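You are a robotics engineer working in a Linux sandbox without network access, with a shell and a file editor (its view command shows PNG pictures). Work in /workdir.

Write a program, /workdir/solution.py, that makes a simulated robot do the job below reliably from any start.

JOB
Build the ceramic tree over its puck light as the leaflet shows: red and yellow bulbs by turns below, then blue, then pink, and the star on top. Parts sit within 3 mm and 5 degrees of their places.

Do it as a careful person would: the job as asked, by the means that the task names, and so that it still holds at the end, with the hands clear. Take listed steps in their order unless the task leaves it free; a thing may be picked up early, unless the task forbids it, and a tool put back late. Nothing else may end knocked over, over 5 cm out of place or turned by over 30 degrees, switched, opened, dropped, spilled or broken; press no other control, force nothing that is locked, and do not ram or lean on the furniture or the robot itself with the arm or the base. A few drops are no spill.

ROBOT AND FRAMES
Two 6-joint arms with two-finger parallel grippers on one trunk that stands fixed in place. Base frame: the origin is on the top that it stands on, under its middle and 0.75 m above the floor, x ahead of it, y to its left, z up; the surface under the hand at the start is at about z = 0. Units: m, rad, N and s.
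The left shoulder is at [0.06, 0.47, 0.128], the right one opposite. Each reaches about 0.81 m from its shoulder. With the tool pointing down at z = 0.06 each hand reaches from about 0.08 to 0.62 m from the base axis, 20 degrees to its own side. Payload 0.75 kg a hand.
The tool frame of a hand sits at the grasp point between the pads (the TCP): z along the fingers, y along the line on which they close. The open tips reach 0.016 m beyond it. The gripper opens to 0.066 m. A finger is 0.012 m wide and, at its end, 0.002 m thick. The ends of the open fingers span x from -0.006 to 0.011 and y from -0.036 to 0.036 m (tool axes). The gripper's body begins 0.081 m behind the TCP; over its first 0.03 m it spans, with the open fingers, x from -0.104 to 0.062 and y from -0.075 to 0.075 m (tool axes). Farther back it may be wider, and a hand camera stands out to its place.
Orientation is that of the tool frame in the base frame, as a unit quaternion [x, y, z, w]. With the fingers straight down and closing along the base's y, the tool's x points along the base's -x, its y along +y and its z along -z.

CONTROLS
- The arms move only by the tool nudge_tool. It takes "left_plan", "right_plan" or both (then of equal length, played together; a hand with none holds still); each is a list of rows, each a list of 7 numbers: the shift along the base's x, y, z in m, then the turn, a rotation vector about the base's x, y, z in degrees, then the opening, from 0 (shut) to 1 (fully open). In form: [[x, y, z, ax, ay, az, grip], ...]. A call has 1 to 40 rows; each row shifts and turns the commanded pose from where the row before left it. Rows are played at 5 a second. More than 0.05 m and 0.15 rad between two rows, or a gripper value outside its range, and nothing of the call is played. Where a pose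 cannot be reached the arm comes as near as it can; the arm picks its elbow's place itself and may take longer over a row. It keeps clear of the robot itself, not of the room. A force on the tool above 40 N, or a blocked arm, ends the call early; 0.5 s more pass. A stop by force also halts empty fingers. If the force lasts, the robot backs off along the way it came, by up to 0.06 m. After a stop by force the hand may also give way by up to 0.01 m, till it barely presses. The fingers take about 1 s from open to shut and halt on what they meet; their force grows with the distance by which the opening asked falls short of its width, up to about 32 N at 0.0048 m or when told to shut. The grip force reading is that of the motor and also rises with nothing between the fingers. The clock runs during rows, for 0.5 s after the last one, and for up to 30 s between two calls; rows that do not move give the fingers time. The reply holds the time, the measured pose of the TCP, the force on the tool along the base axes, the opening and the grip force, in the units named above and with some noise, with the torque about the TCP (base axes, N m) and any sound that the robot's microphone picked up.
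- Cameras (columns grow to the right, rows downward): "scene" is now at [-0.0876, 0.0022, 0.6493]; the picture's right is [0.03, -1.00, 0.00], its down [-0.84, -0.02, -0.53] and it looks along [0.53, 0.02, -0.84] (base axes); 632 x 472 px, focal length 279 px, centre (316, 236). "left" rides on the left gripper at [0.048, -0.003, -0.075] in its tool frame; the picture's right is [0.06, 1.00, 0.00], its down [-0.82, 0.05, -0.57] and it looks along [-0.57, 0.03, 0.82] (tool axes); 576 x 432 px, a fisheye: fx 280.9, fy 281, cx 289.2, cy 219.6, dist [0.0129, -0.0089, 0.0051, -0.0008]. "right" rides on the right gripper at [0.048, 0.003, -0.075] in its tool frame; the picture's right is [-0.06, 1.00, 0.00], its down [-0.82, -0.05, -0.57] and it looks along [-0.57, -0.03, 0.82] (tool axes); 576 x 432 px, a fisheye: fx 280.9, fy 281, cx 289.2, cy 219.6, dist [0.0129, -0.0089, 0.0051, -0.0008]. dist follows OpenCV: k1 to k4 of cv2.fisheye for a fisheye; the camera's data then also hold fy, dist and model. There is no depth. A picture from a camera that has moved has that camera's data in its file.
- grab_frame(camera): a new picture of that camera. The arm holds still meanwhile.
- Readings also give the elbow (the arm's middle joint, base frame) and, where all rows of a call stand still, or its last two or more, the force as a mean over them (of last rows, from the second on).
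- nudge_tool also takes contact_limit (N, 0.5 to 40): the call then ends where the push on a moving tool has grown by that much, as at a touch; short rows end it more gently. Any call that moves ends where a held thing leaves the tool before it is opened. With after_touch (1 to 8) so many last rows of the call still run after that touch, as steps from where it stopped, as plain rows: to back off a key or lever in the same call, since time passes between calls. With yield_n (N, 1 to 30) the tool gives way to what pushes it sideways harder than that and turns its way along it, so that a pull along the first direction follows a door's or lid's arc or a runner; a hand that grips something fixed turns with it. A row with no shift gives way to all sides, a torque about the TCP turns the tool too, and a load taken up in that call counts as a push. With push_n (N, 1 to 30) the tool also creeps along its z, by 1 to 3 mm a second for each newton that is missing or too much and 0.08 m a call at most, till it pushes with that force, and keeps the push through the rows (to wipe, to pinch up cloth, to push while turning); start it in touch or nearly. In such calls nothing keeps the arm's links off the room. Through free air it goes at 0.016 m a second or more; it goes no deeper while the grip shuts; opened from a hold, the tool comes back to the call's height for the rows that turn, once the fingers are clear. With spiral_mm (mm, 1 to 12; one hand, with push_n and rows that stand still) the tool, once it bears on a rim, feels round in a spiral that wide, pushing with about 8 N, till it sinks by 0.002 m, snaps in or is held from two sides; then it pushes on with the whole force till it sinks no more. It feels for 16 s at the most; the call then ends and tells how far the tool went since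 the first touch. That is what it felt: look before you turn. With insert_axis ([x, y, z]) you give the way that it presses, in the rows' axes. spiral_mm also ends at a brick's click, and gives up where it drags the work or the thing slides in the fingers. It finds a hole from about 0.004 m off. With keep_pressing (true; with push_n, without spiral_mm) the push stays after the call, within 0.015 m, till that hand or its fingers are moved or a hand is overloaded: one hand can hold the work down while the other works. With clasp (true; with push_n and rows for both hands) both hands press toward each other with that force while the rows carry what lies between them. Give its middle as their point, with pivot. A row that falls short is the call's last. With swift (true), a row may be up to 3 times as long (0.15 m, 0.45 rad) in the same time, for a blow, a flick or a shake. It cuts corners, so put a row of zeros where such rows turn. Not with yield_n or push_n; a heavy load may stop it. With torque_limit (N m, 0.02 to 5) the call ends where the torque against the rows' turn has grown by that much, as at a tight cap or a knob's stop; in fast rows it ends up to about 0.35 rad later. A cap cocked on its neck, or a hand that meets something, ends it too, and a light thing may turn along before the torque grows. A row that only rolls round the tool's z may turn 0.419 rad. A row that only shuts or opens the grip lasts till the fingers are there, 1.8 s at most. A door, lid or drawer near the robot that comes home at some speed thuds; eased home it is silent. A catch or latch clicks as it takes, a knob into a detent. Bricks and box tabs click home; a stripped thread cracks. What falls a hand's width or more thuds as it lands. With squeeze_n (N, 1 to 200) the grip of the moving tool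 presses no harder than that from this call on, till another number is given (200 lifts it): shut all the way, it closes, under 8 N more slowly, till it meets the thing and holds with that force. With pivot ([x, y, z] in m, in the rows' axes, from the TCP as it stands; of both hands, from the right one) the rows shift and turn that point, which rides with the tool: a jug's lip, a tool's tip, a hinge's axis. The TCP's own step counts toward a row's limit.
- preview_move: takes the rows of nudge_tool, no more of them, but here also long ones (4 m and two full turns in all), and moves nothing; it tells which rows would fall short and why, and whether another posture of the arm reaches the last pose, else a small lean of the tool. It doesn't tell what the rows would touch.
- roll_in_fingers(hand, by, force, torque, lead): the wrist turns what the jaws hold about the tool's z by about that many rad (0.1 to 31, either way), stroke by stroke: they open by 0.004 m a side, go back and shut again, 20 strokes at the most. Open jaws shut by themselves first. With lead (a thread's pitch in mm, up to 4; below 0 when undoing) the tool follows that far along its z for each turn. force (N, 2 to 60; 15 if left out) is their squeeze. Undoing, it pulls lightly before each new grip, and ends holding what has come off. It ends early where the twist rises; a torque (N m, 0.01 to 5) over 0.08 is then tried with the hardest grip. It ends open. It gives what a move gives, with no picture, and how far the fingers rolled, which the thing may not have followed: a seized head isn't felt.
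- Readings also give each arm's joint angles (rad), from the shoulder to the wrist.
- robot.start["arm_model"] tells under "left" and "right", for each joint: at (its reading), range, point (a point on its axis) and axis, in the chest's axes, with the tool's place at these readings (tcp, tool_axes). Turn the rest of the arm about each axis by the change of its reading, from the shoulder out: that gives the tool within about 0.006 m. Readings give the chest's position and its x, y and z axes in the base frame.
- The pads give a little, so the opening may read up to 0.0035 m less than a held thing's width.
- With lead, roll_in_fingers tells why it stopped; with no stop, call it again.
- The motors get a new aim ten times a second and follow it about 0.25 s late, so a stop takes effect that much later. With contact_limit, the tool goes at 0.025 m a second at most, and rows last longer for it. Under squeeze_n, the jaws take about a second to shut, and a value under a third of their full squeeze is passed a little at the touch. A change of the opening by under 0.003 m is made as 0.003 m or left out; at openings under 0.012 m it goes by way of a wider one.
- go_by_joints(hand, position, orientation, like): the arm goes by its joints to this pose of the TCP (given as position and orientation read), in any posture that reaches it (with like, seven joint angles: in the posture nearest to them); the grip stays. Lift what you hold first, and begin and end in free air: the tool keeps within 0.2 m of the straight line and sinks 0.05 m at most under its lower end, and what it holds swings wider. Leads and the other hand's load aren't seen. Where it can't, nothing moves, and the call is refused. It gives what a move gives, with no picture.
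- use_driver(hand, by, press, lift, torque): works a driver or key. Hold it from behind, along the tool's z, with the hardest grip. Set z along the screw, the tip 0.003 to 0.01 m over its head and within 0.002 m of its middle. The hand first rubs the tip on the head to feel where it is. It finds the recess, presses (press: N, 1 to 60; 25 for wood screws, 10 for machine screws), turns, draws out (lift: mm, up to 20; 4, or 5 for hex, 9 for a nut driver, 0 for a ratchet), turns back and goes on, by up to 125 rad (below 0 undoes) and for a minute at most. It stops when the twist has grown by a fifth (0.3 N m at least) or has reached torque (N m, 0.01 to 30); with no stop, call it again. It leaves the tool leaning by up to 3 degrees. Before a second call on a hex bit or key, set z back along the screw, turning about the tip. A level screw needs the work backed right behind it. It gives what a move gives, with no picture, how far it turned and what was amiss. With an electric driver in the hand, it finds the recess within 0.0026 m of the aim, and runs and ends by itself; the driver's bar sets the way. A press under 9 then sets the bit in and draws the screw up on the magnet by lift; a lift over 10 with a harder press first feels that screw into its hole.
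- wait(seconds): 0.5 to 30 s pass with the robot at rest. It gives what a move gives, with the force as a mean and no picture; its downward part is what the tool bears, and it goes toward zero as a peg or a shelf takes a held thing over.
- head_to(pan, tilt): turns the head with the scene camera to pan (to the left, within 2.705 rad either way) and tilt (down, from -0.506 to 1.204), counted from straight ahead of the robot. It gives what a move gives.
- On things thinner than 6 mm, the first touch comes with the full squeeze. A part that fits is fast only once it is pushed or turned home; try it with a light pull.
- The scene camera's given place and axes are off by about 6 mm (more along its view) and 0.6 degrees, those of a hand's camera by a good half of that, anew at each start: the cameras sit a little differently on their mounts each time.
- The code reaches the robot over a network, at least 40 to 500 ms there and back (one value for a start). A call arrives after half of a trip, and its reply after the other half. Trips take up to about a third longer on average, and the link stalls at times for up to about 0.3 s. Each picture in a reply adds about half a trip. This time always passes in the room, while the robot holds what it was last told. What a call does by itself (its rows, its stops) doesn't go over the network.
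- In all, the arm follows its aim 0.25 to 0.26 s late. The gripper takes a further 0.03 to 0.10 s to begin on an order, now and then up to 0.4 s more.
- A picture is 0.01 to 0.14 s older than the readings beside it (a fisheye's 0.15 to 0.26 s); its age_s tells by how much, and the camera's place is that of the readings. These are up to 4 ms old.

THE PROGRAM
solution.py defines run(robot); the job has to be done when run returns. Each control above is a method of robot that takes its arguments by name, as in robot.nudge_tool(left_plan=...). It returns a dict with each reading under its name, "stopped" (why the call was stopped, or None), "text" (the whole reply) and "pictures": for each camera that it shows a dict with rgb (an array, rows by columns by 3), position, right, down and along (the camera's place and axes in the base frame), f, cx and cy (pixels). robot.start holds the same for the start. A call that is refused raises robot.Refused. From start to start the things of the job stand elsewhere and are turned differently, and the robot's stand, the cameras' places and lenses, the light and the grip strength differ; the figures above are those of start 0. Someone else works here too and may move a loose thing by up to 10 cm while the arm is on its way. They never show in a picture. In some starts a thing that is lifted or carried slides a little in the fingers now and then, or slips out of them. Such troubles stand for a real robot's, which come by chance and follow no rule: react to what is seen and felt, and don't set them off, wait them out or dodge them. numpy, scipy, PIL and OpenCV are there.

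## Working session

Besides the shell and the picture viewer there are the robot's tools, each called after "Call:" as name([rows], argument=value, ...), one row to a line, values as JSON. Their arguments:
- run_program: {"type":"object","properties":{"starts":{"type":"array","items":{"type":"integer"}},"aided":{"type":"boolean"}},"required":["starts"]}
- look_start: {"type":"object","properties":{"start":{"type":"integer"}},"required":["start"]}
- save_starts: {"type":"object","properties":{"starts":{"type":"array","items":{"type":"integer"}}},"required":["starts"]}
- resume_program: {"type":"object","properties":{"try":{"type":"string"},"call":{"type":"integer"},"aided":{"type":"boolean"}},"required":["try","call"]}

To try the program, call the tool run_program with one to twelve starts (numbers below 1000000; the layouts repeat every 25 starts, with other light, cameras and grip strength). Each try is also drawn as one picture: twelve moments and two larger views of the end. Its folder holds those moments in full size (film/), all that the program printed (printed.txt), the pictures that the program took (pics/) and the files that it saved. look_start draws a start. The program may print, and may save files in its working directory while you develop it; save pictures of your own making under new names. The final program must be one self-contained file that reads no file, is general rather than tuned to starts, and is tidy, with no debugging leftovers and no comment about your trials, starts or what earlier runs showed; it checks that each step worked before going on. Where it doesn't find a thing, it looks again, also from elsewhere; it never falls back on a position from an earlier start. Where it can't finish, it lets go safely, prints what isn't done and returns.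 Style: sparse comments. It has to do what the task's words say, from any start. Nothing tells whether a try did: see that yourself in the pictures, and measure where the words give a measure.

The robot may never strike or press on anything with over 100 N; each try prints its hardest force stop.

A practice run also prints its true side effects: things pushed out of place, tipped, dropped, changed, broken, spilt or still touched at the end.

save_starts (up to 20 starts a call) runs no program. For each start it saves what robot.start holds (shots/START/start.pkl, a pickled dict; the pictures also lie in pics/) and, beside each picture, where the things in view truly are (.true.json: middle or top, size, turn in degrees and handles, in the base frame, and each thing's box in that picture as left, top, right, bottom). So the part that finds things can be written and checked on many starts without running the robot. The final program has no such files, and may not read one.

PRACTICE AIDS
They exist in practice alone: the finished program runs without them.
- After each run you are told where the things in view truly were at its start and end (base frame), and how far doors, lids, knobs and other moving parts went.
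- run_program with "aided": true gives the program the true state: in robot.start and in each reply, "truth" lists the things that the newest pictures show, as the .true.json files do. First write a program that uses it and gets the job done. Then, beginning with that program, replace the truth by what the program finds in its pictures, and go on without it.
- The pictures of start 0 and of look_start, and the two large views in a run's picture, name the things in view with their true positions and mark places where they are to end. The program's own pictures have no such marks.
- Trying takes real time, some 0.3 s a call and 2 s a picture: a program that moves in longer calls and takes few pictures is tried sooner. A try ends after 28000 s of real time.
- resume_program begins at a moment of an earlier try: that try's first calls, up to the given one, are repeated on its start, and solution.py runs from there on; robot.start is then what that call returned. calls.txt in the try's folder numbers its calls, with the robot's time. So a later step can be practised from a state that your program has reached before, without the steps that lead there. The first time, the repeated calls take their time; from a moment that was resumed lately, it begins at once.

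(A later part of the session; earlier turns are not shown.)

```bash
cd /workdir; cat src/a_core.py src/b_calib.py
```

```text
"""Builds the ceramic tree: puck light, three tiers, fourteen bulbs and the star.

Each arm calibrates its joint offsets and camera mount on the holes of the tiers and the rack.
Poses named in this file are true poses in the base frame (4 x 4); only Arm deals in readings.
"""
from contextlib import suppress
from functools import cached_property, partial

import cv2
import numpy as np
from scipy import ndimage
from scipy.spatial.transform import Rotation

cv2.setNumThreads(1)

MM = 0.001
DEG = np.pi / 180
UP = np.array([0.0, 0.0, 1.0])
FULL_OPENING = 0.066
TIP = 0.016
WOOD = np.array([200, 172, 130], np.float32)


class Trouble(Exception):
    """A step went wrong and may be tried again."""


class GiveUp(Exception):
    """The job cannot be finished."""


# ---------------------------------------------------------------- geometry

def rot(v):
    return cv2.Rodrigues(np.asarray(v, float))[0]


def rotvec(R):
    return Rotation.from_matrix(R).as_rotvec()


def frame(p=(0, 0, 0), R=None):
    T = np.eye(4)
    T[:3, 3] = p
    if R is not None:
        T[:3, :3] = R
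    return T


def inv(T):
    return frame(-T[:3, :3].T @ T[:3, 3], T[:3, :3].T)


def apply(T, X):
    return np.asarray(X) @ T[:3, :3].T + T[:3, 3]


def shifted(T, d):
    return frame(T[:3, 3] + d, T[:3, :3])


def nudged(T, x):
    """T shifted by x[:3] and turned about its own origin by x[3:]."""
    return frame(T[:3, 3] + x[:3], rot(x[3:]) @ T[:3, :3])


def difference(A, B):
    return np.r_[A[:3, 3] - B[:3, 3], rotvec(A[:3, :3] @ B[:3, :3].T)]


def upright(p, yaw=0.0):
    return frame(p, rot([0, 0, yaw]))


def tool_pose(p, yaw, pitch=0.0):
    """Fingers down, the camera looking toward yaw; pitch swings the fingers that way too."""
    return frame(p, rot([0, 0, yaw]) @ rot([0, -pitch, 0]) @ np.diag([-1.0, 1.0, -1.0]))


def yaw_of(T):
    return np.arctan2(T[1, 0] - T[0, 1], T[0, 0] + T[1, 1])


def tilt_of(T):
    return np.arccos(np.clip(T[2, 2], -1, 1))


def wrap(a, period=2 * np.pi):
    return (a + period / 2) % period - period / 2


def norm(v):
    return np.linalg.norm(v, axis=-1)


def unit(v):
    return v / (norm(v)[..., None] + 1e-12)


def heading(a):
    return np.stack([np.cos(a), np.sin(a), 0 * a], -1)


def circle(r, z, n):
    return r * heading(np.arange(n) * 2 * np.pi / n) + z * UP


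def derivative(f, x, f0, step=1e-6):
    return np.stack([(f(x + d) - f0) / step for d in step * np.eye(len(x))], -1)


class Chain:
    """Kinematics of one arm."""
    JOINTS = [0, 1, 3, 4, 5, 6]

    def __init__(self, model, chest):
        self.zero = np.array(model['at'])[self.JOINTS]
        self.range = np.array(model['range'])[self.JOINTS]
        self.points = np.array(model['point'])[self.JOINTS] + chest
        self.axes = unit(np.array(model['axis'])[self.JOINTS])
        axes = Rotation.from_matrix(np.array(model['tool_axes']).T).as_matrix()
        self.tool = frame(np.array(model['tcp']) + chest, axes)
        self.shoulder = self.points[1]

    def solve(self, q):
        """The tool's pose, its Jacobian and the joints' places."""
        R, t = np.eye(3), np.zeros(3)
        axes, points = np.empty((6, 3)), np.empty((6, 3))
        for i in range(6):
            axes[i], points[i] = R @ self.axes[i], R @ self.points[i] + t
            R = R @ rot(self.axes[i] * (q[i] - self.zero[i]))
            t = points[i] - R @ self.points[i]
        T = frame(t, R) @ self.tool
        return T, np.vstack([np.cross(axes, T[:3, 3] - points).T, axes.T]), points

    def pose(self, q):
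        return self.solve(q)[0]

    def joints(self, T, q):
        """Joint angles near q that give the pose T, or None."""
        for _ in range(25):
            now, J, _ = self.solve(q)
            e = np.r_[T[:3, 3] - now[:3, 3], cv2.Rodrigues(T[:3, :3] @ now[:3, :3].T)[0].ravel()]
            if np.abs(e).max() < 2e-5:
                return q
            d = np.linalg.solve(J.T @ J + 1e-6 * np.eye(6), J.T @ e)
            q = q + d * min(1.0, 0.4 / np.abs(d).max())
        return None

    def posture(self, T, stretch):
        """The elbow-up joint angles for the pose T, or None."""
        upper, fore = norm(self.points[2] - self.shoulder), norm(self.points[4] - self.points[2])
        reach = T[:3, 3] - norm(self.tool[:3, 3] - self.points[4]) * T[:3, 2] - self.shoulder
        span = norm(reach)
        if not 0.09 < span < stretch * (upper + fore) or norm(reach[:2]) < 0.07:
            return None
        bend = np.arccos(span / (upper + fore))
        q = np.array([np.sign(self.axes[0, 2]) * np.arctan2(reach[1], reach[0]),
                      np.pi / 2 - np.arctan2(reach[2], norm(reach[:2])) - bend, 2 * bend, 0, 0, 0])
        for joint, column in ((4, 2), (3, 2), (5, 0)):
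            now, J, _ = self.solve(q)
            axis, a, b = J[3:, joint], now[:3, column], T[:3, column]
            if joint == 4:
                q[4] = np.arccos(np.clip(J[3:, 3] @ b * np.sign(J[3:, 3] @ a), -1, 1))
            else:
                q[joint] = np.arctan2(np.cross(a, b) @ axis, a @ b - (a @ axis) * (b @ axis))
        return self.joints(T, q)

    def margin(self, q):
        return min((q - self.range[:, 0]).min(), (self.range[:, 1] - q).min())


# ---------------------------------------------------------------- pictures

class View:
    """A picture with the pose of its camera."""

    def __init__(self, picture, T=None):
        self.rgb = picture['rgb']
        self.focal = np.array([picture['f'], picture.get('fy', picture['f'])])
        self.centre = np.array([picture['cx'], picture['cy']])
        self.dist = np.array(picture['dist']) if picture.get('model') == 'fisheye' else None
        axes = np.array([picture['right'], picture['down'], picture['along']]).T
        self.T = frame(picture['position'], Rotation.from_matrix(axes).as_matrix()) if T is None else T

    @property
    def eye(self):
        return self.T[:3, 3]

    @cached_property
    def colours(self):
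        """The picture, balanced so that the table top has the colour WOOD."""
        h, w = self.rgb.shape[:2]
        uv = np.mgrid[4:w:8, 4:h:8].reshape(2, -1).T
        X, c = self.on_level(uv, 0.0), self.rgb[uv[:, 1], uv[:, 0]].astype(np.float32)
        a, b = chroma(c)
        wood = (np.abs(X[:, 0] - 0.25) < 0.3) & (np.abs(X[:, 1]) < 0.55) & (np.hypot(a, b) < 0.17) & (c[:, 1] > 60)
        return self.rgb * (WOOD / np.median(c[wood], axis=0) if wood.sum() > 40 else np.float32(1))

    @cached_property
    def masks(self):
        return colour_masks(self.colours)

    def steepness(self, p):
        return unit(self.eye - p)[..., 2]

    def _stretch(self, angle):
        a = angle * angle
        k = self.dist
        return 1 + a * (k[0] + a * (k[1] + a * (k[2] + a * k[3])))

    def project(self, X, T=None):
        T = self.T if T is None else T
        d = (np.asarray(X) - T[:3, 3]) @ T[:3, :3]
        if self.dist is None:
            return self.centre + self.focal * d[..., :2] / np.maximum(d[..., 2:], 1e-3)
        r = np.hypot(d[..., 0], d[..., 1]) + 1e-12
        angle = np.minimum(np.arctan2(r, d[..., 2]), 1.6)
        return self.centre + self.focal * d[..., :2] * (angle * self._stretch(angle) / r)[..., None]

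    def rays(self, uv):
        m = (np.asarray(uv, float) - self.centre) / self.focal
        if self.dist is None:
            d = unit(np.concatenate([m, np.ones_like(m[..., :1])], -1))
        else:
            r = norm(m)[..., None] + 1e-12
            angle = r / self._stretch(r / self._stretch(r))
            d = np.concatenate([m / r * np.sin(angle), np.cos(angle)], -1)
        return d @ self.T[:3, :3].T

    def on_level(self, uv, z):
        d = self.rays(uv)
        return self.eye + d * (z - self.eye[2]) / np.minimum(d[..., 2:], -1e-3)

    def inside(self, uv, border=3):
        h, w = self.rgb.shape[:2]
        ok = (uv[..., 0] > border) & (uv[..., 0] < w - 1 - border)
        ok &= (uv[..., 1] > border) & (uv[..., 1] < h - 1 - border)
        return ok if self.dist is None else ok & (norm(uv - self.centre) < 1.02 * self.focal[0] - border)

    def flatten(self, image, T, half, step):
        """The image as seen on the xy plane of T (rows along x), and where that is in view."""
        g = np.arange(-half, half + step / 2, step)
        X = np.stack([*np.meshgrid(g, g, indexing='ij'), np.zeros((len(g), len(g)))], -1)
        uv = self.project(apply(T, X)).astype(np.float32)
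        return cv2.remap(image, uv[..., 0], uv[..., 1], cv2.INTER_LINEAR), self.inside(uv), X


def chroma(colours):
    """How much redder and how much bluer than wood."""
    c = np.log(colours + 8) - np.log(WOOD + 8)
    return c[..., 0] - c[..., 1], c[..., 2] - c[..., 1]


def sample(image, uv):
    if image.ndim == 3:
        return np.stack([sample(image[..., c], uv) for c in range(image.shape[2])], -1)
    at = [uv[..., 1].ravel(), uv[..., 0].ravel()]
    return ndimage.map_coordinates(image, at, order=1, mode='nearest').reshape(uv.shape[:-1])


def find_edges(image, uv, normals, reach):
    """Offset and strength of the steepest rise along each normal; in a colour image, of the steepest change."""
    t = np.arange(-reach - 2, reach + 2.01, 0.5)
    v = sample(image, uv[:, None] + normals[:, None] * t[:, None])
    rise, t = v[:, 4:] - v[:, :-4], t[2:-2]
    if image.ndim == 3:
        rise = norm(rise)
    k, rows = rise[:, 2:-2].argmax(1) + 2, np.arange(len(uv))
    near = np.stack([rise[rows, k + j] for j in range(-2, 3)], 1)
    w = np.clip(near - 0.3 * near[:, 2:3], 0, None) + 1e-9
    return t[k] + 0.5 * (w @ np.arange(-2, 3)) / w.sum(1), near[:, 2]


def fit_outline(image, outline, x, sigma, reaches, least, mean=None):
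    """Moves the parameters x until outline(x), pixels with normals, lies on rising edges.

    Returns them with their information matrix and the share of the outline that was found.
    """
    start, prior = x.copy() if mean is None else mean, np.diag(np.asarray(sigma, float) ** -2)
    for reach in reaches:
        uv, normals = outline(x)
        offset, strength = find_edges(image, uv, normals, reach)
        J = np.einsum('nij,ni->nj', derivative(lambda y: outline(y)[0], x, uv), normals)
        step = np.zeros(len(x))
        for scale in (reach, reach / 2, reach / 4, reach / 5):
            w = (strength > least) / (1 + ((offset - J @ step) / scale) ** 2)
            H = J.T @ (J * w[:, None]) + prior
            step = np.linalg.solve(H, J.T @ (w * offset) + prior @ (start - x))
        x = x + step
    return x, H, np.mean((strength > least) & (np.abs(offset - J @ step) < 0.8))


# ---------------------------------------------------------------- calibration

# Straight edges of a fingertip in the tool frame, y counted from half the opening.
FINGER_EDGES = np.array([[[14.85, 15.99, -16.3], [9.49, 3.96, 10.9]],
                         [[4.08, -0.02, 16.0], [-0.02, -0.03, 16.0]],
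                         [[-2.25, 0.20, 13.6], [-12.28, 2.98, -14.0]]]) * MM


def locate_camera(picture, nominal, opening):
    """The hand camera's true place in the tool frame, as a change of the nominal one."""
    view = View(picture)
    grey = np.minimum(view.rgb.mean(2, dtype=np.float32), 200)
    points, along = [], []
    for side in (1, -1):
        for (a, b), n in zip((FINGER_EDGES + [0, opening / 2, 0]) * [1, side, 1], (14, 6, 14)):
            points.append(np.linspace(a, b, n))
            along.append(np.tile(side * (b - a), (n, 1)))
    points, along = np.vstack(points), np.vstack(along)

    def outline(x):
        T = nudged(nominal, x)
        uv = view.project(points, T)
        d = unit(view.project(points + along * MM, T) - uv)
        return uv, np.c_[-d[:, 1], d[:, 0]]

    sight = unit(TIP * UP - nominal[:3, 3])
    shifts = np.mgrid[-39:40:3, -39:40:3].reshape(2, -1).T
    dark, best = np.minimum(grey, 130), (-np.inf, None)
    for nearer in np.arange(-14, 15, 2) * MM:
        uv, normals = outline(np.r_[sight * nearer, 0, 0, 0])
        uv = uv + shifts[:, None]
        score = (sample(dark, uv + 3 * normals) - sample(dark, uv - 3 * normals)).mean(1)
        if score.max() > best[0]:
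            aside = nominal[:3, :2] @ (shifts[score.argmax()] / view.focal) * (0.1 - nearer)
            best = score.max(), np.r_[sight * nearer - aside, 0, 0, 0]
    x, H, share = fit_outline(grey, outline, best[1], [6 * MM] * 3 + [0.25 * DEG] * 3, (8, 5, 3, 3), 15)
    return (x, H) if share > 0.7 else None


class Body:
    """A thing with holes; its pose is estimated together with the calibration."""

    def __init__(self, calibration, T, sigma):
        self.calibration, self.origin = calibration, T
        self.index = calibration.extend(sigma)

    @property
    def T(self):
        return nudged(self.origin, self.calibration.x[self.index])


class Calibration:
    """Least squares over every sighting: joint offsets, camera mounts and the poses of bodies."""
    JOINT_SIGMA = np.array([1.2, 0.6, 0.8, 3.0, 2.5, 1.2]) * DEG
    MOUNT_SIGMA = np.array([4 * MM] * 3 + [0.25 * DEG] * 3)
    POSE_NOISE = np.array([0.25 * MM] * 3 + [0.07 * DEG] * 3)
    PIXEL_NOISE = 0.25

    def __init__(self):
        self.x, self.sigma = np.zeros(0), np.zeros(0)
        self.priors, self.sightings = [], []
        self.covariance = np.zeros((0, 0))

    def extend(self, sigma):
        n = len(self.x)
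        self.x, self.sigma = np.r_[self.x, np.zeros(len(sigma))], np.r_[self.sigma, sigma]
        grown = np.diag(self.sigma ** 2)
        grown[:n, :n] = self.covariance
        self.covariance = grown
        return np.arange(n, len(self.x))

    def _linearise(self, s):
        arm, view, x = s['arm'], s['view'], self.x
        tool, J, _ = arm.chain.solve(s['q'] + x[arm.index[:6]])
        camera = tool @ nudged(arm.nominal_mount, x[arm.index[6:]])
        X = np.vstack([apply(body.T, points) for body, points in s['parts']])
        uv = view.project(X, camera)
        by_point = derivative(lambda d: view.project(X + d, camera), np.zeros(3), uv)

        def by_motion(about, rows=slice(None)):
            turn = np.cross((X[rows] - about)[:, None], by_point[rows])
            return np.concatenate([by_point[rows], turn], -1).reshape(-1, 6)

        by_camera = -by_motion(camera[:3, 3])
        blocks = [-by_motion(tool[:3, 3]) @ J, by_camera @ np.kron(np.eye(2), tool[:3, :3])]
        first = 0
        for body, points in s['parts']:
            block = np.zeros((uv.size, 6))
            block[2 * first:2 * (first + len(points))] = by_motion(body.T[:3, 3], slice(first, first + len(points)))
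            blocks.append(block)
            first += len(points)
        noise = (by_camera * self.POSE_NOISE ** 2) @ by_camera.T + self.PIXEL_NOISE ** 2 * np.eye(uv.size)
        whiten = np.linalg.inv(np.linalg.cholesky(noise))
        s['index'] = np.concatenate([arm.index] + [body.index for body, _ in s['parts']])
        s['J'], s['r'] = whiten @ np.hstack(blocks), whiten @ (s['uv'] - uv).ravel()
        s['at'] = x[s['index']].copy()

    def _solve(self):
        for _ in range(8):
            H = np.diag(self.sigma ** -2)
            b, cost = -H @ self.x, np.sum((self.x / self.sigma) ** 2)
            for index, mean, information in self.priors:
                H[np.ix_(index, index)] += information
                b[index] += information @ (mean - self.x[index])
            for s in self.sightings:
                if 'at' not in s or np.abs(self.x[s['index']] - s['at']).max() > 0.002:
                    self._linearise(s)
                r = s['r'] - s['J'] @ (self.x[s['index']] - s['at'])
                H[np.ix_(s['index'], s['index'])] += s['J'].T @ s['J']
                b[s['index']] += s['J'].T @ r
                cost += r @ r
            self.covariance = np.linalg.inv(H)
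            step = self.covariance @ b
            self.x = self.x + step
            if np.abs(step).max() < 0.001:
                break
        return cost - b @ step

    def add_prior(self, index, mean, information):
        self.priors.append((index, mean, information))
        self._solve()

    def add(self, arm, view, parts, uv):
        """Takes in the holes seen in a picture, unless they contradict what is known."""
        before, x, covariance = self._solve(), self.x.copy(), self.covariance
        lens = View.__new__(View)
        lens.focal, lens.centre, lens.dist = view.focal, view.centre, view.dist
        self.sightings.append(dict(arm=arm, view=lens, q=view.q, parts=parts, uv=uv))
        self.misfit = self._solve() - before
        if self.misfit < 40 + 4 * uv.size:
            return True
        self.sightings.pop()
        self.x, self.covariance = x, covariance
        return False
```

```bash
cd /workdir; cat src/c_arm.py src/d_parts.py
```

```text
# ---------------------------------------------------------------- arm

class Lag:
    """A Kalman filter for how far the joints come to rest from their aim.

    Its state: a shift and turn of the robot's own aim, each joint's friction, the sag, a local rest, and the load.
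    """
    SIGMA = np.array([2, 2, 4, 15, 6, 5, 0.8, 3, 1.5, 1, 1, 1, 10, 8, 50, 50, 1.5, 5, 3.5, 1.5, 3, 2.5, 0]) * MM
    SCATTER = np.array([1.5, 2.0, 2.0, 2.2, 2.2, 2.2]) * MM

    def __init__(self, chain):
        self.chain = chain
        self.x = np.r_[1.5, 0, -7, 0, 15, 0, 2.7, 18, 6, 2.8, 3, 3.3, 45, 19, 100, 30, np.zeros(7)] * MM
        self.P = np.diag(self.SIGMA ** 2)

    @property
    def friction(self):
        return self.x[6:12]

    def terms(self, q, way):
        T, J, joints = self.chain.solve(q)
        back = np.linalg.solve(J.T @ J + 1e-5 * np.eye(6), J.T)
        levers = np.cross(J[3:].T, apply(T, [-0.01, 0, -0.1]) - joints)[:, 2]
        return np.hstack([back[:, :3], back[:, 3:] @ T[:3, :3], np.diag(way), np.diag(levers)[:, 1:5], np.eye(6),
                          (J[2] * [0, 1, 0.3, 1, 2, 0])[:, None]])

    def lead(self, q, way):
        return self.terms(q, way) @ self.x

    def doubt(self, shift, turn):
        self.P[:6, :6] += np.diag(np.repeat([shift, turn], 3) ** 2)

    def bear(self, weight):
        if weight or self.x[-1]:
            self.doubt(0.002, 0.003)
        self.P[-1], self.P[:, -1] = 0, 0
        self.x[-1], self.P[-1, -1] = weight, (0.4 * weight) ** 2

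    def wander(self, travel):
        keep = np.r_[np.ones(16), np.full(6, np.exp(-0.02 - travel / 0.6)), 1]
        self.x, self.P = self.x * keep, self.P * np.outer(keep, keep) + np.diag(self.SIGMA ** 2 * (1 - keep ** 2))

    def learn(self, q, way, error):
        moved = way != 0
        H = self.terms(q, way)[moved]
        surprise = error[moved] - H @ self.x
        if moved.any() and np.abs(surprise).max() > 0.03:
            self.doubt(0.005, 0.01)
        gain = self.P @ H.T @ np.linalg.inv(H @ self.P @ H.T + np.diag(self.SCATTER[moved] ** 2))
        self.x, self.P = self.x + gain @ surprise, self.P - gain @ H @ self.P


class Arm:
    """One arm, moved in true poses. It leads each joint by the lag that friction and weight cause."""

    def __init__(self, robot, side, calibration):
        self.robot, self.side, self.calibration = robot, side, calibration
        start = robot.start
        self.chain = Chain(start['arm_model'][side], np.array(start['chest position'], float))
        self.index = calibration.extend(np.r_[Calibration.JOINT_SIGMA, Calibration.MOUNT_SIGMA])
        self.read(start)
        self.nominal_mount = inv(self.chain.pose(self.q)) @ View(start['pictures'][side]).T
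        self.opening = self.width
        self.thing, self.held, self.refused = None, None, []
        self.aim, self.lag = self.q, Lag(self.chain)

    def read(self, reply):
        q = np.array(reply[self.side + '_joint angles'])[Chain.JOINTS]
        T, J, _ = self.chain.solve(q)
        miss = np.array(reply[self.side + '_position']) - T[:3, 3]
        self.q = q + J[:3].T @ np.linalg.solve(J[:3] @ J[:3].T + 0.03 * np.eye(3), miss)
        self.width = reply[self.side + '_gripper_width']
        self.force = np.array(reply[self.side + '_wrist_force'])
        self.reply = reply

    @property
    def offsets(self):
        return self.calibration.x[self.index[:6]]

    @property
    def mount(self):
        return nudged(self.nominal_mount, self.calibration.x[self.index[6:]])

    @property
    def T(self):
        return self.chain.pose(self.q + self.offsets)

    @property
    def place(self):
        return self.T[:3, 3]

    @property
    def load(self):
        return np.zeros((0, 3)) if self.thing is None else apply(self.held, self.thing.points)

    def azimuth(self, p):
        return np.arctan2(*(p - self.chain.shoulder)[1::-1])

    def joints_for(self, T, margin=0.08):
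        """Joint readings for a true pose, or None."""
        q = self.chain.posture(T, 1 - margin / 6)
        if q is None:
            return None
        q = q - self.offsets
        return q if self.chain.margin(q) > margin and abs(q[3]) < 2.4 and q[4] > 0.2 + 2 * margin else None

    def path(self, poses, stride=0.032, start=None):
        """Joint readings along straight lines through true poses."""
        q = self.q if start is None else start
        path = []
        for T in poses:
            goal = self.joints_for(T, 0.02)
            if goal is None:
                raise Trouble('a pose is out of reach of the %s arm' % self.side)
            a, b = q + self.offsets, goal + self.offsets
            first = self.chain.pose(a)
            between = [self.chain.pose(a + (b - a) * s) for s in np.linspace(0, 1, 5)]
            turn = sum(norm(difference(A, B)[3:]) for A, B in zip(between, between[1:]))
            n = int(np.ceil(max(norm(T[:3, 3] - first[:3, 3]) / stride, turn / 0.125, 1e-3)))
            for s in np.arange(1, n) / n:
                guess = a + (b - a) * s
                line = frame(first[:3, 3] * (1 - s) + T[:3, 3] * s, self.chain.pose(guess)[:3, :3])
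                exact = self.chain.joints(line, guess)
                path.append((guess if exact is None or self.chain.margin(exact) < 0.05 else exact) - self.offsets)
            path += [goal, goal]
            q = goal
        return path[:-1]

    def rows(self, aims, opening):
        rows, T = [], self.chain.pose(self.aim)
        for q in aims:
            goal = self.chain.pose(q)
            d = difference(goal, T)
            n = int(np.ceil(max(norm(d[:3]) / 0.049, norm(d[3:]) / 0.148, 1e-3)))
            rows += [[*(d[:3] / n).tolist(), *np.degrees(d[3:] / n).tolist(), float(opening / FULL_OPENING)]] * n
            T = goal
        return rows

    def follow(self, path, opening=None, rest=1, free=True, **options):
        """Plays joint readings. Unless free, the tool may touch, and nothing is learnt of the lag."""
        self.opening = min(self.opening if opening is None else opening, FULL_OPENING)
        aims, last, way = [], self.q, np.zeros(6)
        if path:
            self.lag.wander(np.abs(path[-1] - last)[1:5].max())
        for q in path:
            way = np.where(np.abs(q - last) > 4e-4, np.sign(q - last), way)
            aims.append(q + self.lag.lead(q, way))
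            last = q
        # A joint creeps on for as long as its aim leads it, so the last row takes the lead back.
        easy = aims[-1] - 0.8 * way * self.lag.friction if aims else self.aim
        rows = self.rows(aims + (aims[-1:] or [easy]) * rest + [easy], self.opening)
        for i in range(0, len(rows), 40):
            self.read(self.robot.nudge_tool(**{self.side + '_plan': rows[i:i + 40]}, **options))
            if self.reply['stopped']:
                self.aim, self.lag.x[:6] = self.q, 0
                self.lag.doubt(0.005, 0.01)
                raise Trouble('the %s arm was stopped: %s' % (self.side, self.reply['stopped']))
        self.aim = easy
        if aims and free:
            self.lag.learn(self.q, way, aims[-1] - self.q)

    def move(self, *poses, stride=0.032, **options):
        self.follow(self.path(poses, stride), **options)

    def grip(self, opening, rest=0, **options):
        self.follow([], opening, rest, **options)

    def hold(self, thing, held=None):
        self.thing, self.held = thing, held
        self.lag.bear(thing.sag if thing else 0.0)

    def look(self):
        return HandView(self.robot.grab_frame(camera=self.side)['pictures'][self.side], self)


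class HandView(View):
    def __init__(self, picture, arm):
        super().__init__(picture)
        self.arm, self.q, self.width = arm, arm.q, arm.width
        self.refresh()

    def refresh(self):
        self.tool = self.arm.chain.pose(self.q + self.arm.offsets)
        self.T = self.tool @ self.arm.mount


# ---------------------------------------------------------------- the parts

def star_parts():
    angle = np.pi / 2 + np.arange(10) * np.pi / 5
    rim = np.where(np.arange(10) % 2, 8.3, 20.1)[:, None] * np.c_[0 * angle, np.cos(angle), np.sin(angle)]
    kites = [np.array([rim[k - 1], rim[k], rim[k + 1], [0, 0, 0]]) + 34 * UP for k in range(0, 10, 2)]
    return [np.vstack([kite + [3.6, 0, 0], kite - [3.6, 0, 0]]) * MM for kite in kites] + [lathe([(5.2, 10), (5.2, 26)], 12)]


PEG = 0.010
PEG_PART = lathe([(2.2, 0), (2.2, 10)], 12)
RACK_TOP = 0.0175
RACK_HALF = np.array([0.059, 0.103])
RACK_HOLES = np.array([[0.042 * i, 0.042 * j, RACK_TOP] for i in range(-1, 2) for j in range(-2, 3)])
COLLAR = [lathe([(28, 35.3), (28, 49), (24.6, 52)], 48)]
COLLAR_TOP = np.array([[0, 0, 0.052]])
BASE_SEAT = 0.035
SOCKET_TOP = 0.0022
PAD = np.array([0.002, 0, 0.0105])
SPIN = 12 * DEG
PLAY = 0.016


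def block(T, radius, top, half=(0, 0)):
    """An obstacle: a rounded box that stands on the table."""
    return [T[0, 3], T[1, 3], yaw_of(T), *half, radius, top]


class Thing:
    """Something whose pose is first only rough, and later measured or estimated as a Body.

    Its frame has z along its axis and the origin at its lower end. It is on the table, in a hand or in the tree.
    """
    symmetry, spins, sag = 1.5 * SPIN, np.arange(20) * 1.5 * SPIN, 0.0
    pitches = {0: 0, 10: 0.4, 20: 1.0, -15: 1.4, 28: 2.0, 35: 3.0, -28: 3.0, 45: 5.0}

    def __init__(self, name, holes=None):
        self.name, self.holes = name, holes
        self.put(None)

    @property
    def T(self):
        return self.rough if self.body is None else self.body.T

    @property
    def place(self):
        return self.T[:3, 3]

    def put(self, T, sure=False, where='table'):
        self.rough, self.body, self.sure, self.where = T, None, sure, where

    def blocks(self):
        slack = 0 if self.sure else 0.012
        return [block(self.T, r * MM + slack, self.place[2] + z * MM) for r, z in self.steps]

    @property
    def points(self):
        return lathe([(self.steps[0][0], 0)] + self.steps, 16)

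    @property
    def hulls(self):
        return [Thing.points.fget(self)]

    @property
    def middle(self):
        return apply(self.T, self.steps[-1][1] * MM / 2 * UP)

    def span(self, grasp):
        return self.width

    def grasp(self, spin, pitch):
        """The tool's pose in the thing's frame."""
        T = tool_pose((0, 0, 0), spin, pitch * DEG)
        return shifted(T, self.grip_height * UP - T[:3, :3] @ PAD)

    def grasps(self):
        """Cost and the tool's poses, for each pitch of the hand."""
        return [(cost, [self.grasp(spin, pitch) for spin in self.spins]) for pitch, cost in self.pitches.items()]


class Base(Thing):
    steps = [(66, 15), (62, 24), (55, 31), (48, 36), (28, 52)]


class Puck(Thing):
    steps = [(18.3, 30), (12, 35)]
    lens = [lathe([(12.05, 29.7), (10.3, 33)], 36)]
    width, grip_height, squeeze, entry, sag = 0.0366, 0.026, 15, 0.017, 0.007


class Rack(Thing):
    def blocks(self):
        return [block(self.T, 0.001 if self.sure else 0.012, RACK_TOP, RACK_HALF)]

    def covers(self, p, margin=0.0):
        return (np.abs(apply(inv(self.T), p)[:2]) < RACK_HALF + margin).all()


class Tier(Thing):
    squeeze, entry, spins = 28, 0.017, np.arange(30) * SPIN

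    def __init__(self, name, colours, ring, hole_height, foot, top, shoulder, neck, height):
        self.sockets = circle(ring * MM, hole_height * MM, len(colours))
        super().__init__(name, self.sockets)
        self.colours, self.symmetry = colours, 2 * np.pi / len(colours)
        self.radius, self.shoulder, self.width = foot * MM, shoulder * MM, 2 * neck * MM
        self.grip_height, self.sag = self.shoulder + 0.010, 0.42 * self.radius
        self.steps = [(foot + (top - foot) * k / 8, shoulder * (k + 1) / 9) for k in range(9)] + [(neck, height)]

    def blocks(self):
        if not self.sure:
            return super().blocks() + [block(self.T, norm(self.sockets[0, :2]) + 0.02, self.place[2] + 0.016)]
        return super().blocks() + [block(frame(p), 0.0095, p[2] + SOCKET_TOP) for p in apply(self.T, self.sockets)]

    @property
    def hulls(self):
        return [lathe([(self.radius / MM, 0), self.steps[-2]], 16), lathe([(self.width / 2 / MM, 0), self.steps[-1]], 12)]

    @property
    def points(self):
        return np.vstack([lathe([(self.radius / MM, 0)], 24)] + [p * [1, 1, 0] + circle(0.0095, 0, 6) for p in self.sockets])


class Bulb(Thing):
    steps = [(2.2, 10), (6.1, 12), (6.1, 24)]
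    parts = hulls = [lathe([(4.8, 10), (6.1, 11.3), (6.1, 24), (4.7, 29), (2.8, 33), (0.9, 36.5)]), PEG_PART]
    width, grip_height, squeeze, entry, least_quality = 0.0122, 0.020, 10, PEG, 0.6

    def __init__(self, colour):
        super().__init__(colour + ' bulb')
        self.colour = colour

    @property
    def lying(self):
        return self.T[2, 2] < 0.5

    @property
    def middle(self):
        return apply(self.T, 0.021 * UP)

    def span(self, grasp):
        return 0.0365 if abs(grasp[2, 1]) > 0.7 else self.width

    def side_grasp(self, yaw, pitch, height):
        """A grasp of the lying bulb, raised until the fingertips just clear what it lies on."""
        T = tool_pose((0, 0, 0), yaw * DEG, pitch * DEG)
        T = shifted(T, -T[:3, :3] @ PAD)
        T = shifted(T, max(0.001 - self.width / 2 - apply(T, FINGER)[:, 2].min(), 0) * UP)
        return shifted(frame(R=lying_pose(np.zeros(3), 0)[:3, :3].T) @ T, height * UP)

    def grasps(self):
        if not self.lying:
            return super().grasps()
        return [(cost, [self.side_grasp(180, pitch, 0.020)]) for pitch, cost in {48: 0, 42: 0.7, 53: 1.0, 36: 2.0}.items()]

    def flat_grasps(self):
        """Grasps for carrying it on its side: across it, or from end to end."""
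        return sorted([(abs(pitch) / 20 + 3 * endwise, [self.side_grasp(yaw + 90 * endwise, pitch, 0.020 - 0.0018 * endwise)])
                       for endwise in (0, 1) for yaw in (0, 180) for pitch in (0, 20, -20, 35, -35)], key=lambda t: t[0])

    def blocks(self):
        if not self.sure:
            return [block(self.T, 0.018, 0.045)]
        if self.lying:
            along = upright(apply(self.T, 0.0185 * UP), np.arctan2(self.T[1, 2], self.T[0, 2]))
            return [block(along, 0.0062, self.place[2] + 0.0062, (0.0125, 0))]
        return [block(self.T, 0.0062, self.place[2] + 0.029), block(self.T, 0.004, self.place[2] + 0.037)]


class Star(Thing):
    colour, symmetry, spins = 'yellow', np.pi, (np.pi / 2, -np.pi / 2)
    steps = [(20, 54)]
    parts = hulls = star_parts() + [PEG_PART]
    width, grip_height, squeeze, entry, least_quality = 0.0073, 0.037, 10, PEG, 0.42

    @property
    def points(self):
        return np.vstack(self.parts[:5] + [PEG_PART[::3]])

    def blocks(self):
        return [block(self.T, 0.005, self.place[2] + 0.054, (0, 0.016)) if self.sure else block(self.T, 0.025, 0.065)]


def lying_pose(middle, yaw):
    """A bulb on its side, its tip toward yaw and its x axis down."""
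    R = rot([0, 0, yaw]) @ rot([0, np.pi / 2, 0])
    return frame(middle - 0.021 * R[:, 2], R)
```

```bash
cd /workdir; cat src/d_holes.py src/e_scene.py src/f_room.py
```

```text
# ---------------------------------------------------------------- holes

def ring_samples(image, radius, n=12):
    pad = int(radius) + 1
    padded, (h, w) = np.pad(image, pad, mode='edge'), image.shape
    steps = np.round(circle(radius, 0, n)[:, :2]).astype(int) + pad
    return np.stack([padded[i:i + h, j:j + w] for i, j in steps])


def peaks(score, least, size):
    found = np.argwhere((score == ndimage.maximum_filter(score, size)) & (score > least))
    return found[np.argsort(-score[tuple(found.T)])]


def find_holes(view, plane, half, white=True):
    """Pixels of the peg holes in a plane: those of white sockets, or those of the rack."""
    dark = view.colours.max(2)
    bright = view.colours.min(2) if white else view.colours[..., 0]
    flat, seen, X = view.flatten(np.dstack([dark, bright]), plane, half, MM)
    flat = cv2.GaussianBlur(flat, (0, 0), 0.8)
    rim = ring_samples(flat[..., 1] * seen, 5.6).min(0)
    found = []
    for i, j in peaks((rim - 1.3 * flat[..., 0]) * (rim > 120), 12, 9)[:20]:
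        T = shifted(plane, plane[:3, :3] @ X[i, j])
        for _ in range(3):
            patch, _, Y = view.flatten(dark, T, 5 * MM, 0.25 * MM)
            r = norm(Y)
            low, high = patch[r < 2 * MM].min(), np.median(patch[r > 4.5 * MM])
            weight = np.clip((0.62 * high + 0.38 * low - patch) / (0.35 * max(high - low, 1)), 0, 1) * (r < 4.3 * MM)
            if weight.sum() < 20:
                break
            T = shifted(T, plane[:3, :3] @ np.average(Y, (0, 1), weight[..., None] + 0 * Y))
        else:
            uv = view.project(T[:3, 3])
            if all(norm(uv - other) > 3 for other in found):
                found.append(uv)
    return np.array(found).reshape(-1, 2)


def on_plane(view, uv, plane):
    """Where pixels lie in the xy plane of a frame, in that frame."""
    eye, d = apply(inv(plane), view.eye), view.rays(uv) @ plane[:3, :3]
    return eye + d * eye[2] / np.maximum(-d[..., 2:], 1e-3)


def match_holes(view, holes, guess, reach, turn, tolerance, white=True):
    """Finds a pattern of holes near a guessed pose: its pose, which holes are seen, and their pixels."""
    plane = guess @ frame(holes[0, 2] * UP)
    uv = find_holes(view, plane, norm(holes[:, :2]).max() + reach + 0.012, white)
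    if not len(uv):
        return guess, np.zeros(0, int), uv
    eye, flat = apply(inv(plane), view.eye), np.array([1, 1j, 0])
    seen, model = on_plane(view, uv, plane) @ flat, holes @ flat
    scale = eye[2] / (eye[2] - holes[:, 2] + holes[0, 2])
    level = model[holes[:, 2] == holes[0, 2]]
    a, b, m, n = np.meshgrid(seen, seen, level, level)
    alike = (np.abs(np.abs(b - a) - np.abs(n - m)) < tolerance) & (a != b) & (m != n)
    a, b, m, n = a[alike], b[alike], m[alike], n[alike]
    angle = np.r_[0, np.angle((b - a) / (n - m))]
    shift = np.r_[0, (a + b) / 2 - np.exp(1j * angle[1:]) * (m + n) / 2]
    near = (np.abs(angle) <= turn) & (np.abs(shift) < reach)
    angle, shift = angle[near], shift[near]
    expected = eye @ flat + (shift[:, None] + np.exp(1j * angle)[:, None] * model - eye @ flat) * scale
    distance = np.abs(expected[..., None] - seen) / tolerance
    score = np.where(distance.min(2) < 1, 1 - 0.4 * distance.min(2), 0).sum(1) - 0.5 * np.abs(shift) / reach
    k = score.argmax()
    which = np.flatnonzero(distance[k].min(1) < 1)
    return guess @ upright([shift[k].real, shift[k].imag, 0], angle[k]), which, uv[distance[k].argmin(1)[which]]


# ---------------------------------------------------------------- outlines

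def lathe(profile, n=24):
    """Points on a solid of revolution, from (radius, height) pairs in mm."""
    return np.vstack([circle(r * MM, z * MM, n) for r, z in profile])


def silhouette(view, T, parts, spacing=2.0):
    """Points of a solid's outline, in its own frame, and their normals in the picture. Each part is convex."""
    pixels = [view.project(apply(T, part)).astype(np.float32) for part in parts]
    hulls = [cv2.convexHull(uv, returnPoints=False).ravel() for uv in pixels]
    points, normals = [], []
    for k, (part, uv, hull) in enumerate(zip(parts, pixels, hulls)):
        loop = np.r_[hull, hull[0]]
        length = np.r_[0, np.cumsum(norm(np.diff(uv[loop], axis=0)))]
        t = np.linspace(0, length[-1], int(np.clip(length[-1] / spacing, 12, 90)), endpoint=False)
        X = np.stack([np.interp(t, length, part[loop, i]) for i in range(3)], 1)
        at = view.project(apply(T, X))
        along = unit(np.roll(at, -1, 0) - np.roll(at, 1, 0))
        free = np.ones(len(X), bool)
        for j in range(len(parts)):
            if j != k:
                free &= np.array([cv2.pointPolygonTest(pixels[j][hulls[j]], p, True) < -1.5 for p in at.tolist()])
        points.append(X[free])
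        normals.append(np.c_[along[free, 1], -along[free, 0]])
    return np.vstack(points), np.vstack(normals)


def fit_solid(view, image, parts, start, freedom, reaches, least, x=None):
    """Fits a solid's outline to edges that rise outward. Rows of freedom are its likely shifts and turns.

    Returns the pose and the share of the outline that was found.
    """
    x = np.zeros(len(freedom)) if x is None else x
    T, share = nudged(start, x @ freedom), 0.0
    for reach in reaches:
        points, normals = silhouette(view, T, parts)
        seen = view.inside(view.project(apply(T, points)))
        if seen.mean() < 0.5:
            return T, 0.0
        points, normals = points[seen], normals[seen]

        def outline(y):
            return view.project(apply(nudged(start, y[:-1] @ freedom), points)) + y[-1] * normals, normals

        y, _, share = fit_outline(image, outline, np.r_[x, 0], np.r_[np.ones(len(x)), 0.3], [reach], least,
                                  np.zeros(len(x) + 1))
        x, T = y[:-1], nudged(start, y[:-1] @ freedom)
    return T, share


def fit_points(view, X, uv, T, freedom):
    """The pose near T that puts points of a thing on their pixels, and the worst miss."""
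    def miss(x):
        return (view.project(apply(nudged(T, x @ freedom), X)) - uv).ravel() / 0.4

    x = np.zeros(len(freedom))
    for _ in range(4):
        r = miss(x)
        J = derivative(miss, x, r)
        x = x - np.linalg.solve(J.T @ J + np.eye(len(x)), J.T @ r + x)
    return nudged(T, x @ freedom), 0.4 * np.abs(miss(x)).max()


def stencil(view, T, parts, shape, corner=(0, 0)):
    canvas = np.zeros(shape, np.uint8)
    for part in parts:
        hull = cv2.convexHull(np.round((view.project(apply(T, part)) - corner) * 8).astype(np.int32))
        cv2.fillConvexPoly(canvas, hull, 1, shift=3)
    return canvas


def match_solid(view, mask, parts, T, reach, across=UP):
    """Shifts a solid across an axis, by up to reach, until it best covers a patch of the mask. Gives score and pose."""
    X = apply(T, np.vstack(parts))
    centre, uv = X.mean(0), view.project(X)
    if not view.inside(view.project(centre)):
        return 0.0, T
    corner = np.floor(uv.min(0)) - 5
    size = (np.ceil(uv.max(0)) + 6 - corner).astype(int)
    inside = stencil(view, T, parts, size[::-1], corner)
    band = cv2.dilate(inside, np.ones((7, 7))) - cv2.dilate(inside, np.ones((3, 3)))
    kernel = (inside / inside.sum() - 0.8 * band / band.sum()).astype(np.float32)
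    pixels = int(reach * view.focal[0] / norm(centre - view.eye)) + 1
    window = cv2.warpAffine(mask.astype(np.float32), np.c_[np.eye(2), pixels - corner], tuple((size + 2 * pixels).tolist()))
    _, score, _, at = cv2.minMaxLoc(cv2.matchTemplate(window, kernel, cv2.TM_CCORR))
    ray = view.rays(view.project(centre) + at - pixels)
    return score, shifted(T, view.eye + ray * ((centre - view.eye) @ across) / (ray @ across) - centre)


def freedoms(shifts, turns=(0, 0, 0), R=np.eye(3), lever=np.zeros(3)):
    """Likely shifts (mm) along and turns (degrees) about the columns of R; lever leads from the pivot to the origin."""
    rows = np.r_[np.array(shifts) * MM, np.array(turns) * DEG][:, None] * np.kron(np.eye(2), R.T)
    rows[:, :3] += np.cross(rows[:, 3:], lever)
    return rows[norm(rows) > 0]


# ---------------------------------------------------------------- colours and the overview

# For each colour: its direction in chroma, and channel weights that make it stand out from all else.
HUES = {'red': (-8 * DEG, [1.0, -1.3, -0.3]), 'pink': (39 * DEG, [1.0, -2.3, 1.0]),
        'blue': (115 * DEG, [-0.6, -0.6, 1.0]), 'yellow': (-83 * DEG, [0.5, 0.5, -1.6])}


def classes(view):
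    colours = cv2.GaussianBlur(view.colours, (0, 0), 0.6)
    a, b = chroma(colours)
    light = colours.max(2)
    return {'green': (a < -0.3) & (b < 0.45) & (light > 25),
            'white': (np.hypot(a + 0.12, b - 0.22) < 0.14) & (light > 115),
            'wood': (np.abs(a) < 0.05) & (np.abs(b + 0.02) < 0.13) & (light > 90),
            'rack': (a > 0.035) & (a < 0.2) & (np.abs(b + 0.08) < 0.14) & (light > 90),
            'brown': (a > -0.02) & (a < 0.6) & (np.abs(b) < 0.4) & (colours[..., 1] < 140),
            'dark': light < 110, 'bright': colours.min(2) > 150}


def colour_masks(colours):
    a, b = chroma(cv2.GaussianBlur(colours, (0, 0), 0.6))
    hue, strength, light = np.arctan2(b, a), np.hypot(a, b), colours.max(2)
    limits = {'red': (0.55, 85), 'pink': (0.4, 85), 'blue': (0.58, 70), 'yellow': (0.45, 85)}
    return {colour: (np.abs(wrap(hue - HUES[colour][0])) < 23 * DEG) & (strength > least) & (light > darkest)
            for colour, (least, darkest) in limits.items()}


def blobs(mask, least):
    """The pixels of each patch in a mask."""
    labels, _ = ndimage.label(mask, np.ones((3, 3)))
    patches = [np.argwhere(labels[box] == k + 1)[:, ::-1] + [box[1].start, box[0].start]
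               for k, box in enumerate(ndimage.find_objects(labels))]
    return [patch for patch in patches if len(patch) >= least]


def search(view, maps, probes, yaws=(0.0,), avoid=(), near=None, step=0.008):
    """The pose on the table at which probes (points, class, weight) score best, and that score."""
    def scores(places, yaw):
        total = np.zeros(len(places))
        for points, name, weight in probes:
            uv = np.round(view.project(places[:, None] + points @ rot([0, 0, yaw]).T)).astype(int)
            at = np.clip(uv, 0, np.array(maps[name].shape[::-1]) - 1)
            total += weight * (maps[name][at[..., 1], at[..., 0]] & view.inside(uv)).mean(1)
        return total

    def best(places, yaws):
        table = np.array([scores(places, yaw) for yaw in yaws])
        weights = np.clip(table - table.max() + 0.02, 0, None)
        k = np.unravel_index(table.argmax(), table.shape)
        weights *= norm(places - places[k[1]]) < step
        return np.average(places, 0, weights.sum(0)), yaws[k[0]], table.max()

    if near is None:
        places = np.mgrid[-0.1:0.58:step, -0.58:0.55:step, 0:1].reshape(3, -1).T
    else:
        places = near + np.mgrid[-15:16, -15:16, 0:1].reshape(3, -1).T * step
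    for centre, radius in avoid:
        places = places[norm((places - centre)[:, :2]) > radius]
    place, yaw, _ = best(places, yaws)
    fine = place + np.mgrid[-8:9, -8:9, 0:1].reshape(3, -1).T * step / 6
    place, yaw, score = best(fine, yaw + np.arange(-9, 10, 1.5) * DEG if len(yaws) > 1 else yaws)
    return upright(place, yaw), score


def rectangle(half, z):
    t = np.linspace(-1, 1, 9)
    x, y = np.r_[t, t, 0 * t + 1, 0 * t - 1], np.r_[0 * t + 1, 0 * t - 1, t, t]
    return np.c_[x * half[0], y * half[1], 0 * x + z]


def spot_tier(view, maps, tier, avoid):
    r = tier.radius / MM
    inside = lathe([(r - 7, 5), (r - 12, 8), (0.5 * r, 30)], 12)
    outside = lathe([(r + 11, 3)], 16)
    T, score = search(view, maps, [(inside, 'green', 1), (outside, 'green', -1), (outside, 'wood', 0.2)], avoid=avoid)
    return T if score > 0.72 else None


def spot_base(view, maps):
    T, score = search(view, maps, [(lathe([(48, 30), (60, 12)], 12), 'white', 1), (lathe([(24, 51)], 12), 'brown', 1),
                                   (lathe([(80, 5)], 12), 'white', -1)])
    return T if score > 0.9 else None


def spot_puck(view, maps):
    T, score = search(view, maps, [(lathe([(3, 33), (7, 33)], 5), 'bright', 1), (lathe([(16, 29)], 12), 'dark', 1),
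                                   (lathe([(40, 0)], 8), 'dark', -0.5), (lathe([(17, 32)], 8), 'green', -1)], step=0.005)
    return T if score > 1.35 else None


def spot_rack(view, maps):
    half = RACK_HALF
    probes = [(rectangle(half + margin * MM, RACK_TOP), 'rack', weight)
              for margin, weight in ((-38, 0.4), (-14, 0.6), (-4, 0.6), (5, -0.4), (15, -0.4))]
    T, score = search(view, maps, probes, np.arange(-90, 90, 15) * DEG, step=0.018)
    return T if score > 0.6 else None


def spot_bulbs(view, maps, hidden):
    """Colour and rough place of every bulb-coloured patch on the table."""
    found = []
    for colour in HUES:
        for patch in blobs(view.masks[colour] & ~hidden, 3):
            place = view.on_level(patch.mean(0), 0.022)
            area = len(patch) * (norm(place - view.eye) / view.focal[0]) ** 2
            uv = np.round(view.project(place + lathe([(28, -22), (40, -22)], 8))).astype(int)
            if not (view.inside(uv).all() and -0.12 < place[0] < 0.6 and abs(place[1]) < 0.6 and 45e-6 < area < 1500e-6):
                continue
            if (maps['wood'] | maps['rack'])[uv[:, 1], uv[:, 0]].mean() > 0.3:
                found.append((colour, place))
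    return found


# ---------------------------------------------------------------- close measurements

def hue_edges(view, colour):
    return -view.colours @ np.float32(HUES[colour][1])


def measure_collar(view, T):
    a, b = chroma(cv2.GaussianBlur(view.colours, (0, 0), 1.0))
    ring = cv2.morphologyEx(((a > 0.1) & (view.colours[..., 1] < 150)).astype(np.uint8), cv2.MORPH_OPEN, np.ones((3, 3)))
    T, score = search(view, {'brown': ring, 'white': classes(view)['white']},
                      [(lathe([(24, 51), (26, 49)], 18), 'brown', 1), (lathe([(40, 35), (50, 30)], 18), 'white', 0.6)],
                      near=T[:3, 3], step=0.003)
    T, share = fit_solid(view, view.colours[..., 1:].sum(2), COLLAR, T, freedoms((4, 4, 0)), (7, 4, 3), 20)
    return T if score > 0.8 and share > 0.55 else None


def measure_puck(view, T, reach, freedom, across=UP):
    maps = classes(view)
    score, T = match_solid(view, maps['bright'], Puck.lens, T, reach, across)
    rim = view.project(apply(T, lathe([(15.5, 29.7)], 12)))
    if score < 0.6 or sample(maps['dark'].astype(np.float32), rim).mean() < 0.5:
        return None
    T, share = fit_solid(view, -view.colours[..., 1], Puck.lens, T, freedom, (4, 3), 20)
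    return T if share > 0.6 else None


def measure_coloured(view, thing, T, reach, freedom, across=UP):
    """Fits a bulb or the star near a pose. Gives the quality of the fit, from 0 to 1, and the pose."""
    mask = view.masks[thing.colour]
    score, T = match_solid(view, mask, thing.parts, T, reach, across)
    if score < 0.35:
        return 0.0, T
    T, share = fit_solid(view, hue_edges(view, thing.colour), thing.parts, T, freedom, (4, 3, 2), 12)
    return (match_solid(view, mask, thing.parts, T, 0.0)[0] + share) / 2, T


def measure_shaded(view, thing, T, freedom):
    """Fits a bulb or the star between the fingers, where it is dark, by changes of colour along its outline."""
    light = np.log(view.colours + 15)
    image = 100 * (light - 0.6 * light.mean(2, keepdims=True))
    points, normals = silhouette(view, T, thing.parts)
    trials = np.mgrid[-5:5.1:0.25, -4:4.1:1, -4:4.1:1].reshape(3, -1).T
    motion = trials @ freedom[[0, 2, 4]]
    lever = points @ T[:3, :3].T
    uv = view.project(T[:3, 3] + lever + motion[:, None, :3] + np.cross(motion[:, None, 3:], lever))
    change = norm(sample(image, uv + 1.2 * normals) - sample(image, uv - 1.2 * normals))
    score = np.minimum(change, 35).mean(1) - 0.15 * (trials ** 2).sum(1)
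    best = np.zeros(len(freedom))
    best[[0, 2, 4]] = trials[score.argmax()]
    return fit_solid(view, image, thing.parts, T, freedom, (2.5, 2, 2), 10, best)


def measure_bulb(view, bulb, pixel, rack):
    """The pose of a bulb near a pixel: upright or on its side, on the table or on the rack. Or None."""
    trials = []
    for floor, foot in ((0.0, 0.0), (RACK_TOP, RACK_TOP - PEG)):
        if floor and not rack.covers(view.on_level(pixel, 0.025), 0.01):
            continue
        poses = [frame(view.on_level(pixel, foot + 0.021) - 0.021 * UP)]
        poses += [lying_pose(view.on_level(pixel, floor + 0.0061), yaw) for yaw in np.arange(18) * 20 * DEG]
        for T in poses:
            score, T = match_solid(view, view.masks[bulb.colour], bulb.parts, T, 0.012)
            if rack.covers(apply(T, 0.021 * UP * (T[2, 2] < 0.5))) == bool(floor):
                trials.append((score, T))
    best = 0.6, None
    for lying in (False, True):
        score, T = max((t for t in trials if (t[1][2, 2] < 0.5) == lying), key=lambda t: t[0], default=(0, None))
        if score > 0.45:
            fit = measure_coloured(view, bulb, T, 0.0, freedoms((4, 4, 0), (0, 0, 15 * lying)))
            best = max(best, fit, key=lambda t: t[0])
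    return best[1]


def measure_star(view, star, seats):
    """The pose of the star, upright at one of the seats, or None."""
    mask = view.masks[star.colour]
    seats = [p for p in seats if sample(mask.astype(np.float32), view.project(p + lathe([(2, 28), (2, 36)], 3))).max() > 0.5]
    trials = [match_solid(view, mask, star.parts, upright(p, yaw), 0.003) for p in seats for yaw in np.arange(12) * 15 * DEG]
    score, T = max(trials, key=lambda t: t[0], default=(0, None))
    if score < 0.55:
        return None
    quality, T = measure_coloured(view, star, T, 0.0, freedoms((2, 2, 0), (0, 0, 10)))
    return T if quality > 0.6 else None


# ---------------------------------------------------------------- clearance

def box_points(x, y, z, step=0.011):
    axes = [np.linspace(a, b, int(np.ceil((b - a) * MM / step)) + 1) * MM for a, b in (x, y, z)]
    X = np.stack(np.meshgrid(*axes, indexing='ij'), -1)
    shell = np.ones(X.shape[:3], bool)
    shell[1:-1, 1:-1, :-1] = False
    return X[shell]


HAND = np.vstack([box_points((-24, 24), (-75, 75), (-100, -75), 0.013), box_points((40, 62), (-10, 10), (-92, -70)),
                  box_points((-104, -60), (-25, 25), (-130, -90), 0.014)])
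FINGER_SECTIONS = np.array([[16, -2, 8.5, 2.5], [-16, -13, 16, 17], [-45, -25, 25, 21], [-52, -27, 27, 42], [-75, -24, 24, 42]])
FINGER = np.array([[x, y, z] for z in (16, 12, 7, 1, -6, -16, -26, -36, -45, -52, -63)
                   for low, high, thick in [[np.interp(-z, -FINGER_SECTIONS[:, 0], FINGER_SECTIONS[:, k]) for k in (1, 2, 3)]]
                   for x in np.linspace(low, high, int((high - low) // 10) + 2)
                   for y in np.linspace(0, thick, int(thick // 11) + 2)]) * MM


def finger_points(opening):
    finger = FINGER + [0, opening / 2, 0]
    return [finger, finger * [1, -1, 1]]


def hand_points(opening):
    return np.vstack([HAND] + finger_points(opening))


class Room:
    """Tells how far points are from the table, the things on it and the cards at its back."""
    SIDE_WALL = -0.6
    CARD_SLOPE = 3.0
    ROBOT = [block(np.eye(4), 0.052, 0.02), block(np.eye(4), 0.034, 0.06), block(frame([-0.015, 0, 0]), 0.032, 0.7)] + [
        block(frame([x, y, 0]), r, top) for y in (-0.47, 0.47)
        for x, r, top in ((0.06, 0.1, 0.015), (0.06, 0.07, 0.06), (0.06, 0.055, 0.17), (-0.07, 0.07, 0.07))]

    def __init__(self, cards, blocks):
        self.cards, self.blocks = cards, np.array(self.ROBOT + blocks)

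    def clearance(self, X, lift=1.0, radius=0.0):
        """The least distance; height above a thing counts lift times."""
        low, high = X.min(0), X.max(0)
        B = self.blocks
        size = B[:, 3:6].sum(1)[:, None] + 0.06
        B = B[((B[:, :2] > low[:2] - size) & (B[:, :2] < high[:2] + size)).all(1) & (B[:, 6] > low[2] - 0.08 / lift)]
        least = min(low[2] * lift, low[1] - self.SIDE_WALL,
                    0.95 * (np.interp(X[:, 1], *self.cards) + X[:, 2] / self.CARD_SLOPE - X[:, 0]).min())
        X = X[X[:, 2] < B[:, 6].max(initial=0) + 0.08 / lift]
        if len(B) and len(X):
            dx, dy, c, s = X[:, :1] - B[:, 0], X[:, 1:2] - B[:, 1], np.cos(B[:, 2]), np.sin(B[:, 2])
            aside = np.hypot(np.maximum(np.abs(c * dx + s * dy) - B[:, 3], 0), np.maximum(np.abs(c * dy - s * dx) - B[:, 4], 0))
            aside, above = aside - B[:, 5], (X[:, 2:] - B[:, 6]) * lift
            least = min(least, np.where((aside > 0) & (above > 0), np.hypot(aside, above), np.maximum(aside, above)).min())
        return least - radius

    def arm_clearance(self, arm, q, points, lift=1.0):
        """For the hand with its load, given as points in the tool frame, and for the wrist and forearm."""
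        T, _, joints = arm.chain.solve(q + arm.offsets)
        limb = np.vstack([np.linspace(apply(T, -0.125 * UP), joints[4], 4), np.linspace(joints[4], joints[2], 8)[1:-2]])
        return min(self.clearance(apply(T, points), lift), self.clearance(limb, radius=0.042))


def spot_cards(view, maps):
    """How far ahead the cards at the back begin, for each y."""
    flat, _, X = view.flatten(maps['white'].astype(np.uint8), frame([0.6, 0, 0]), 0.7, 0.005)
    flat = cv2.morphologyEx(flat, cv2.MORPH_OPEN, np.ones((2, 21), np.uint8)) * (X[..., 0] > -0.14)
    edge = np.where(flat.any(0), X[flat.argmax(0), 0, 0] + 0.6, 0.7)
    edge[np.abs(X[0, :, 1]) > 0.55] = 0.7
    return X[0, :, 1], np.minimum(ndimage.minimum_filter1d(edge, 11), 0.62)
```

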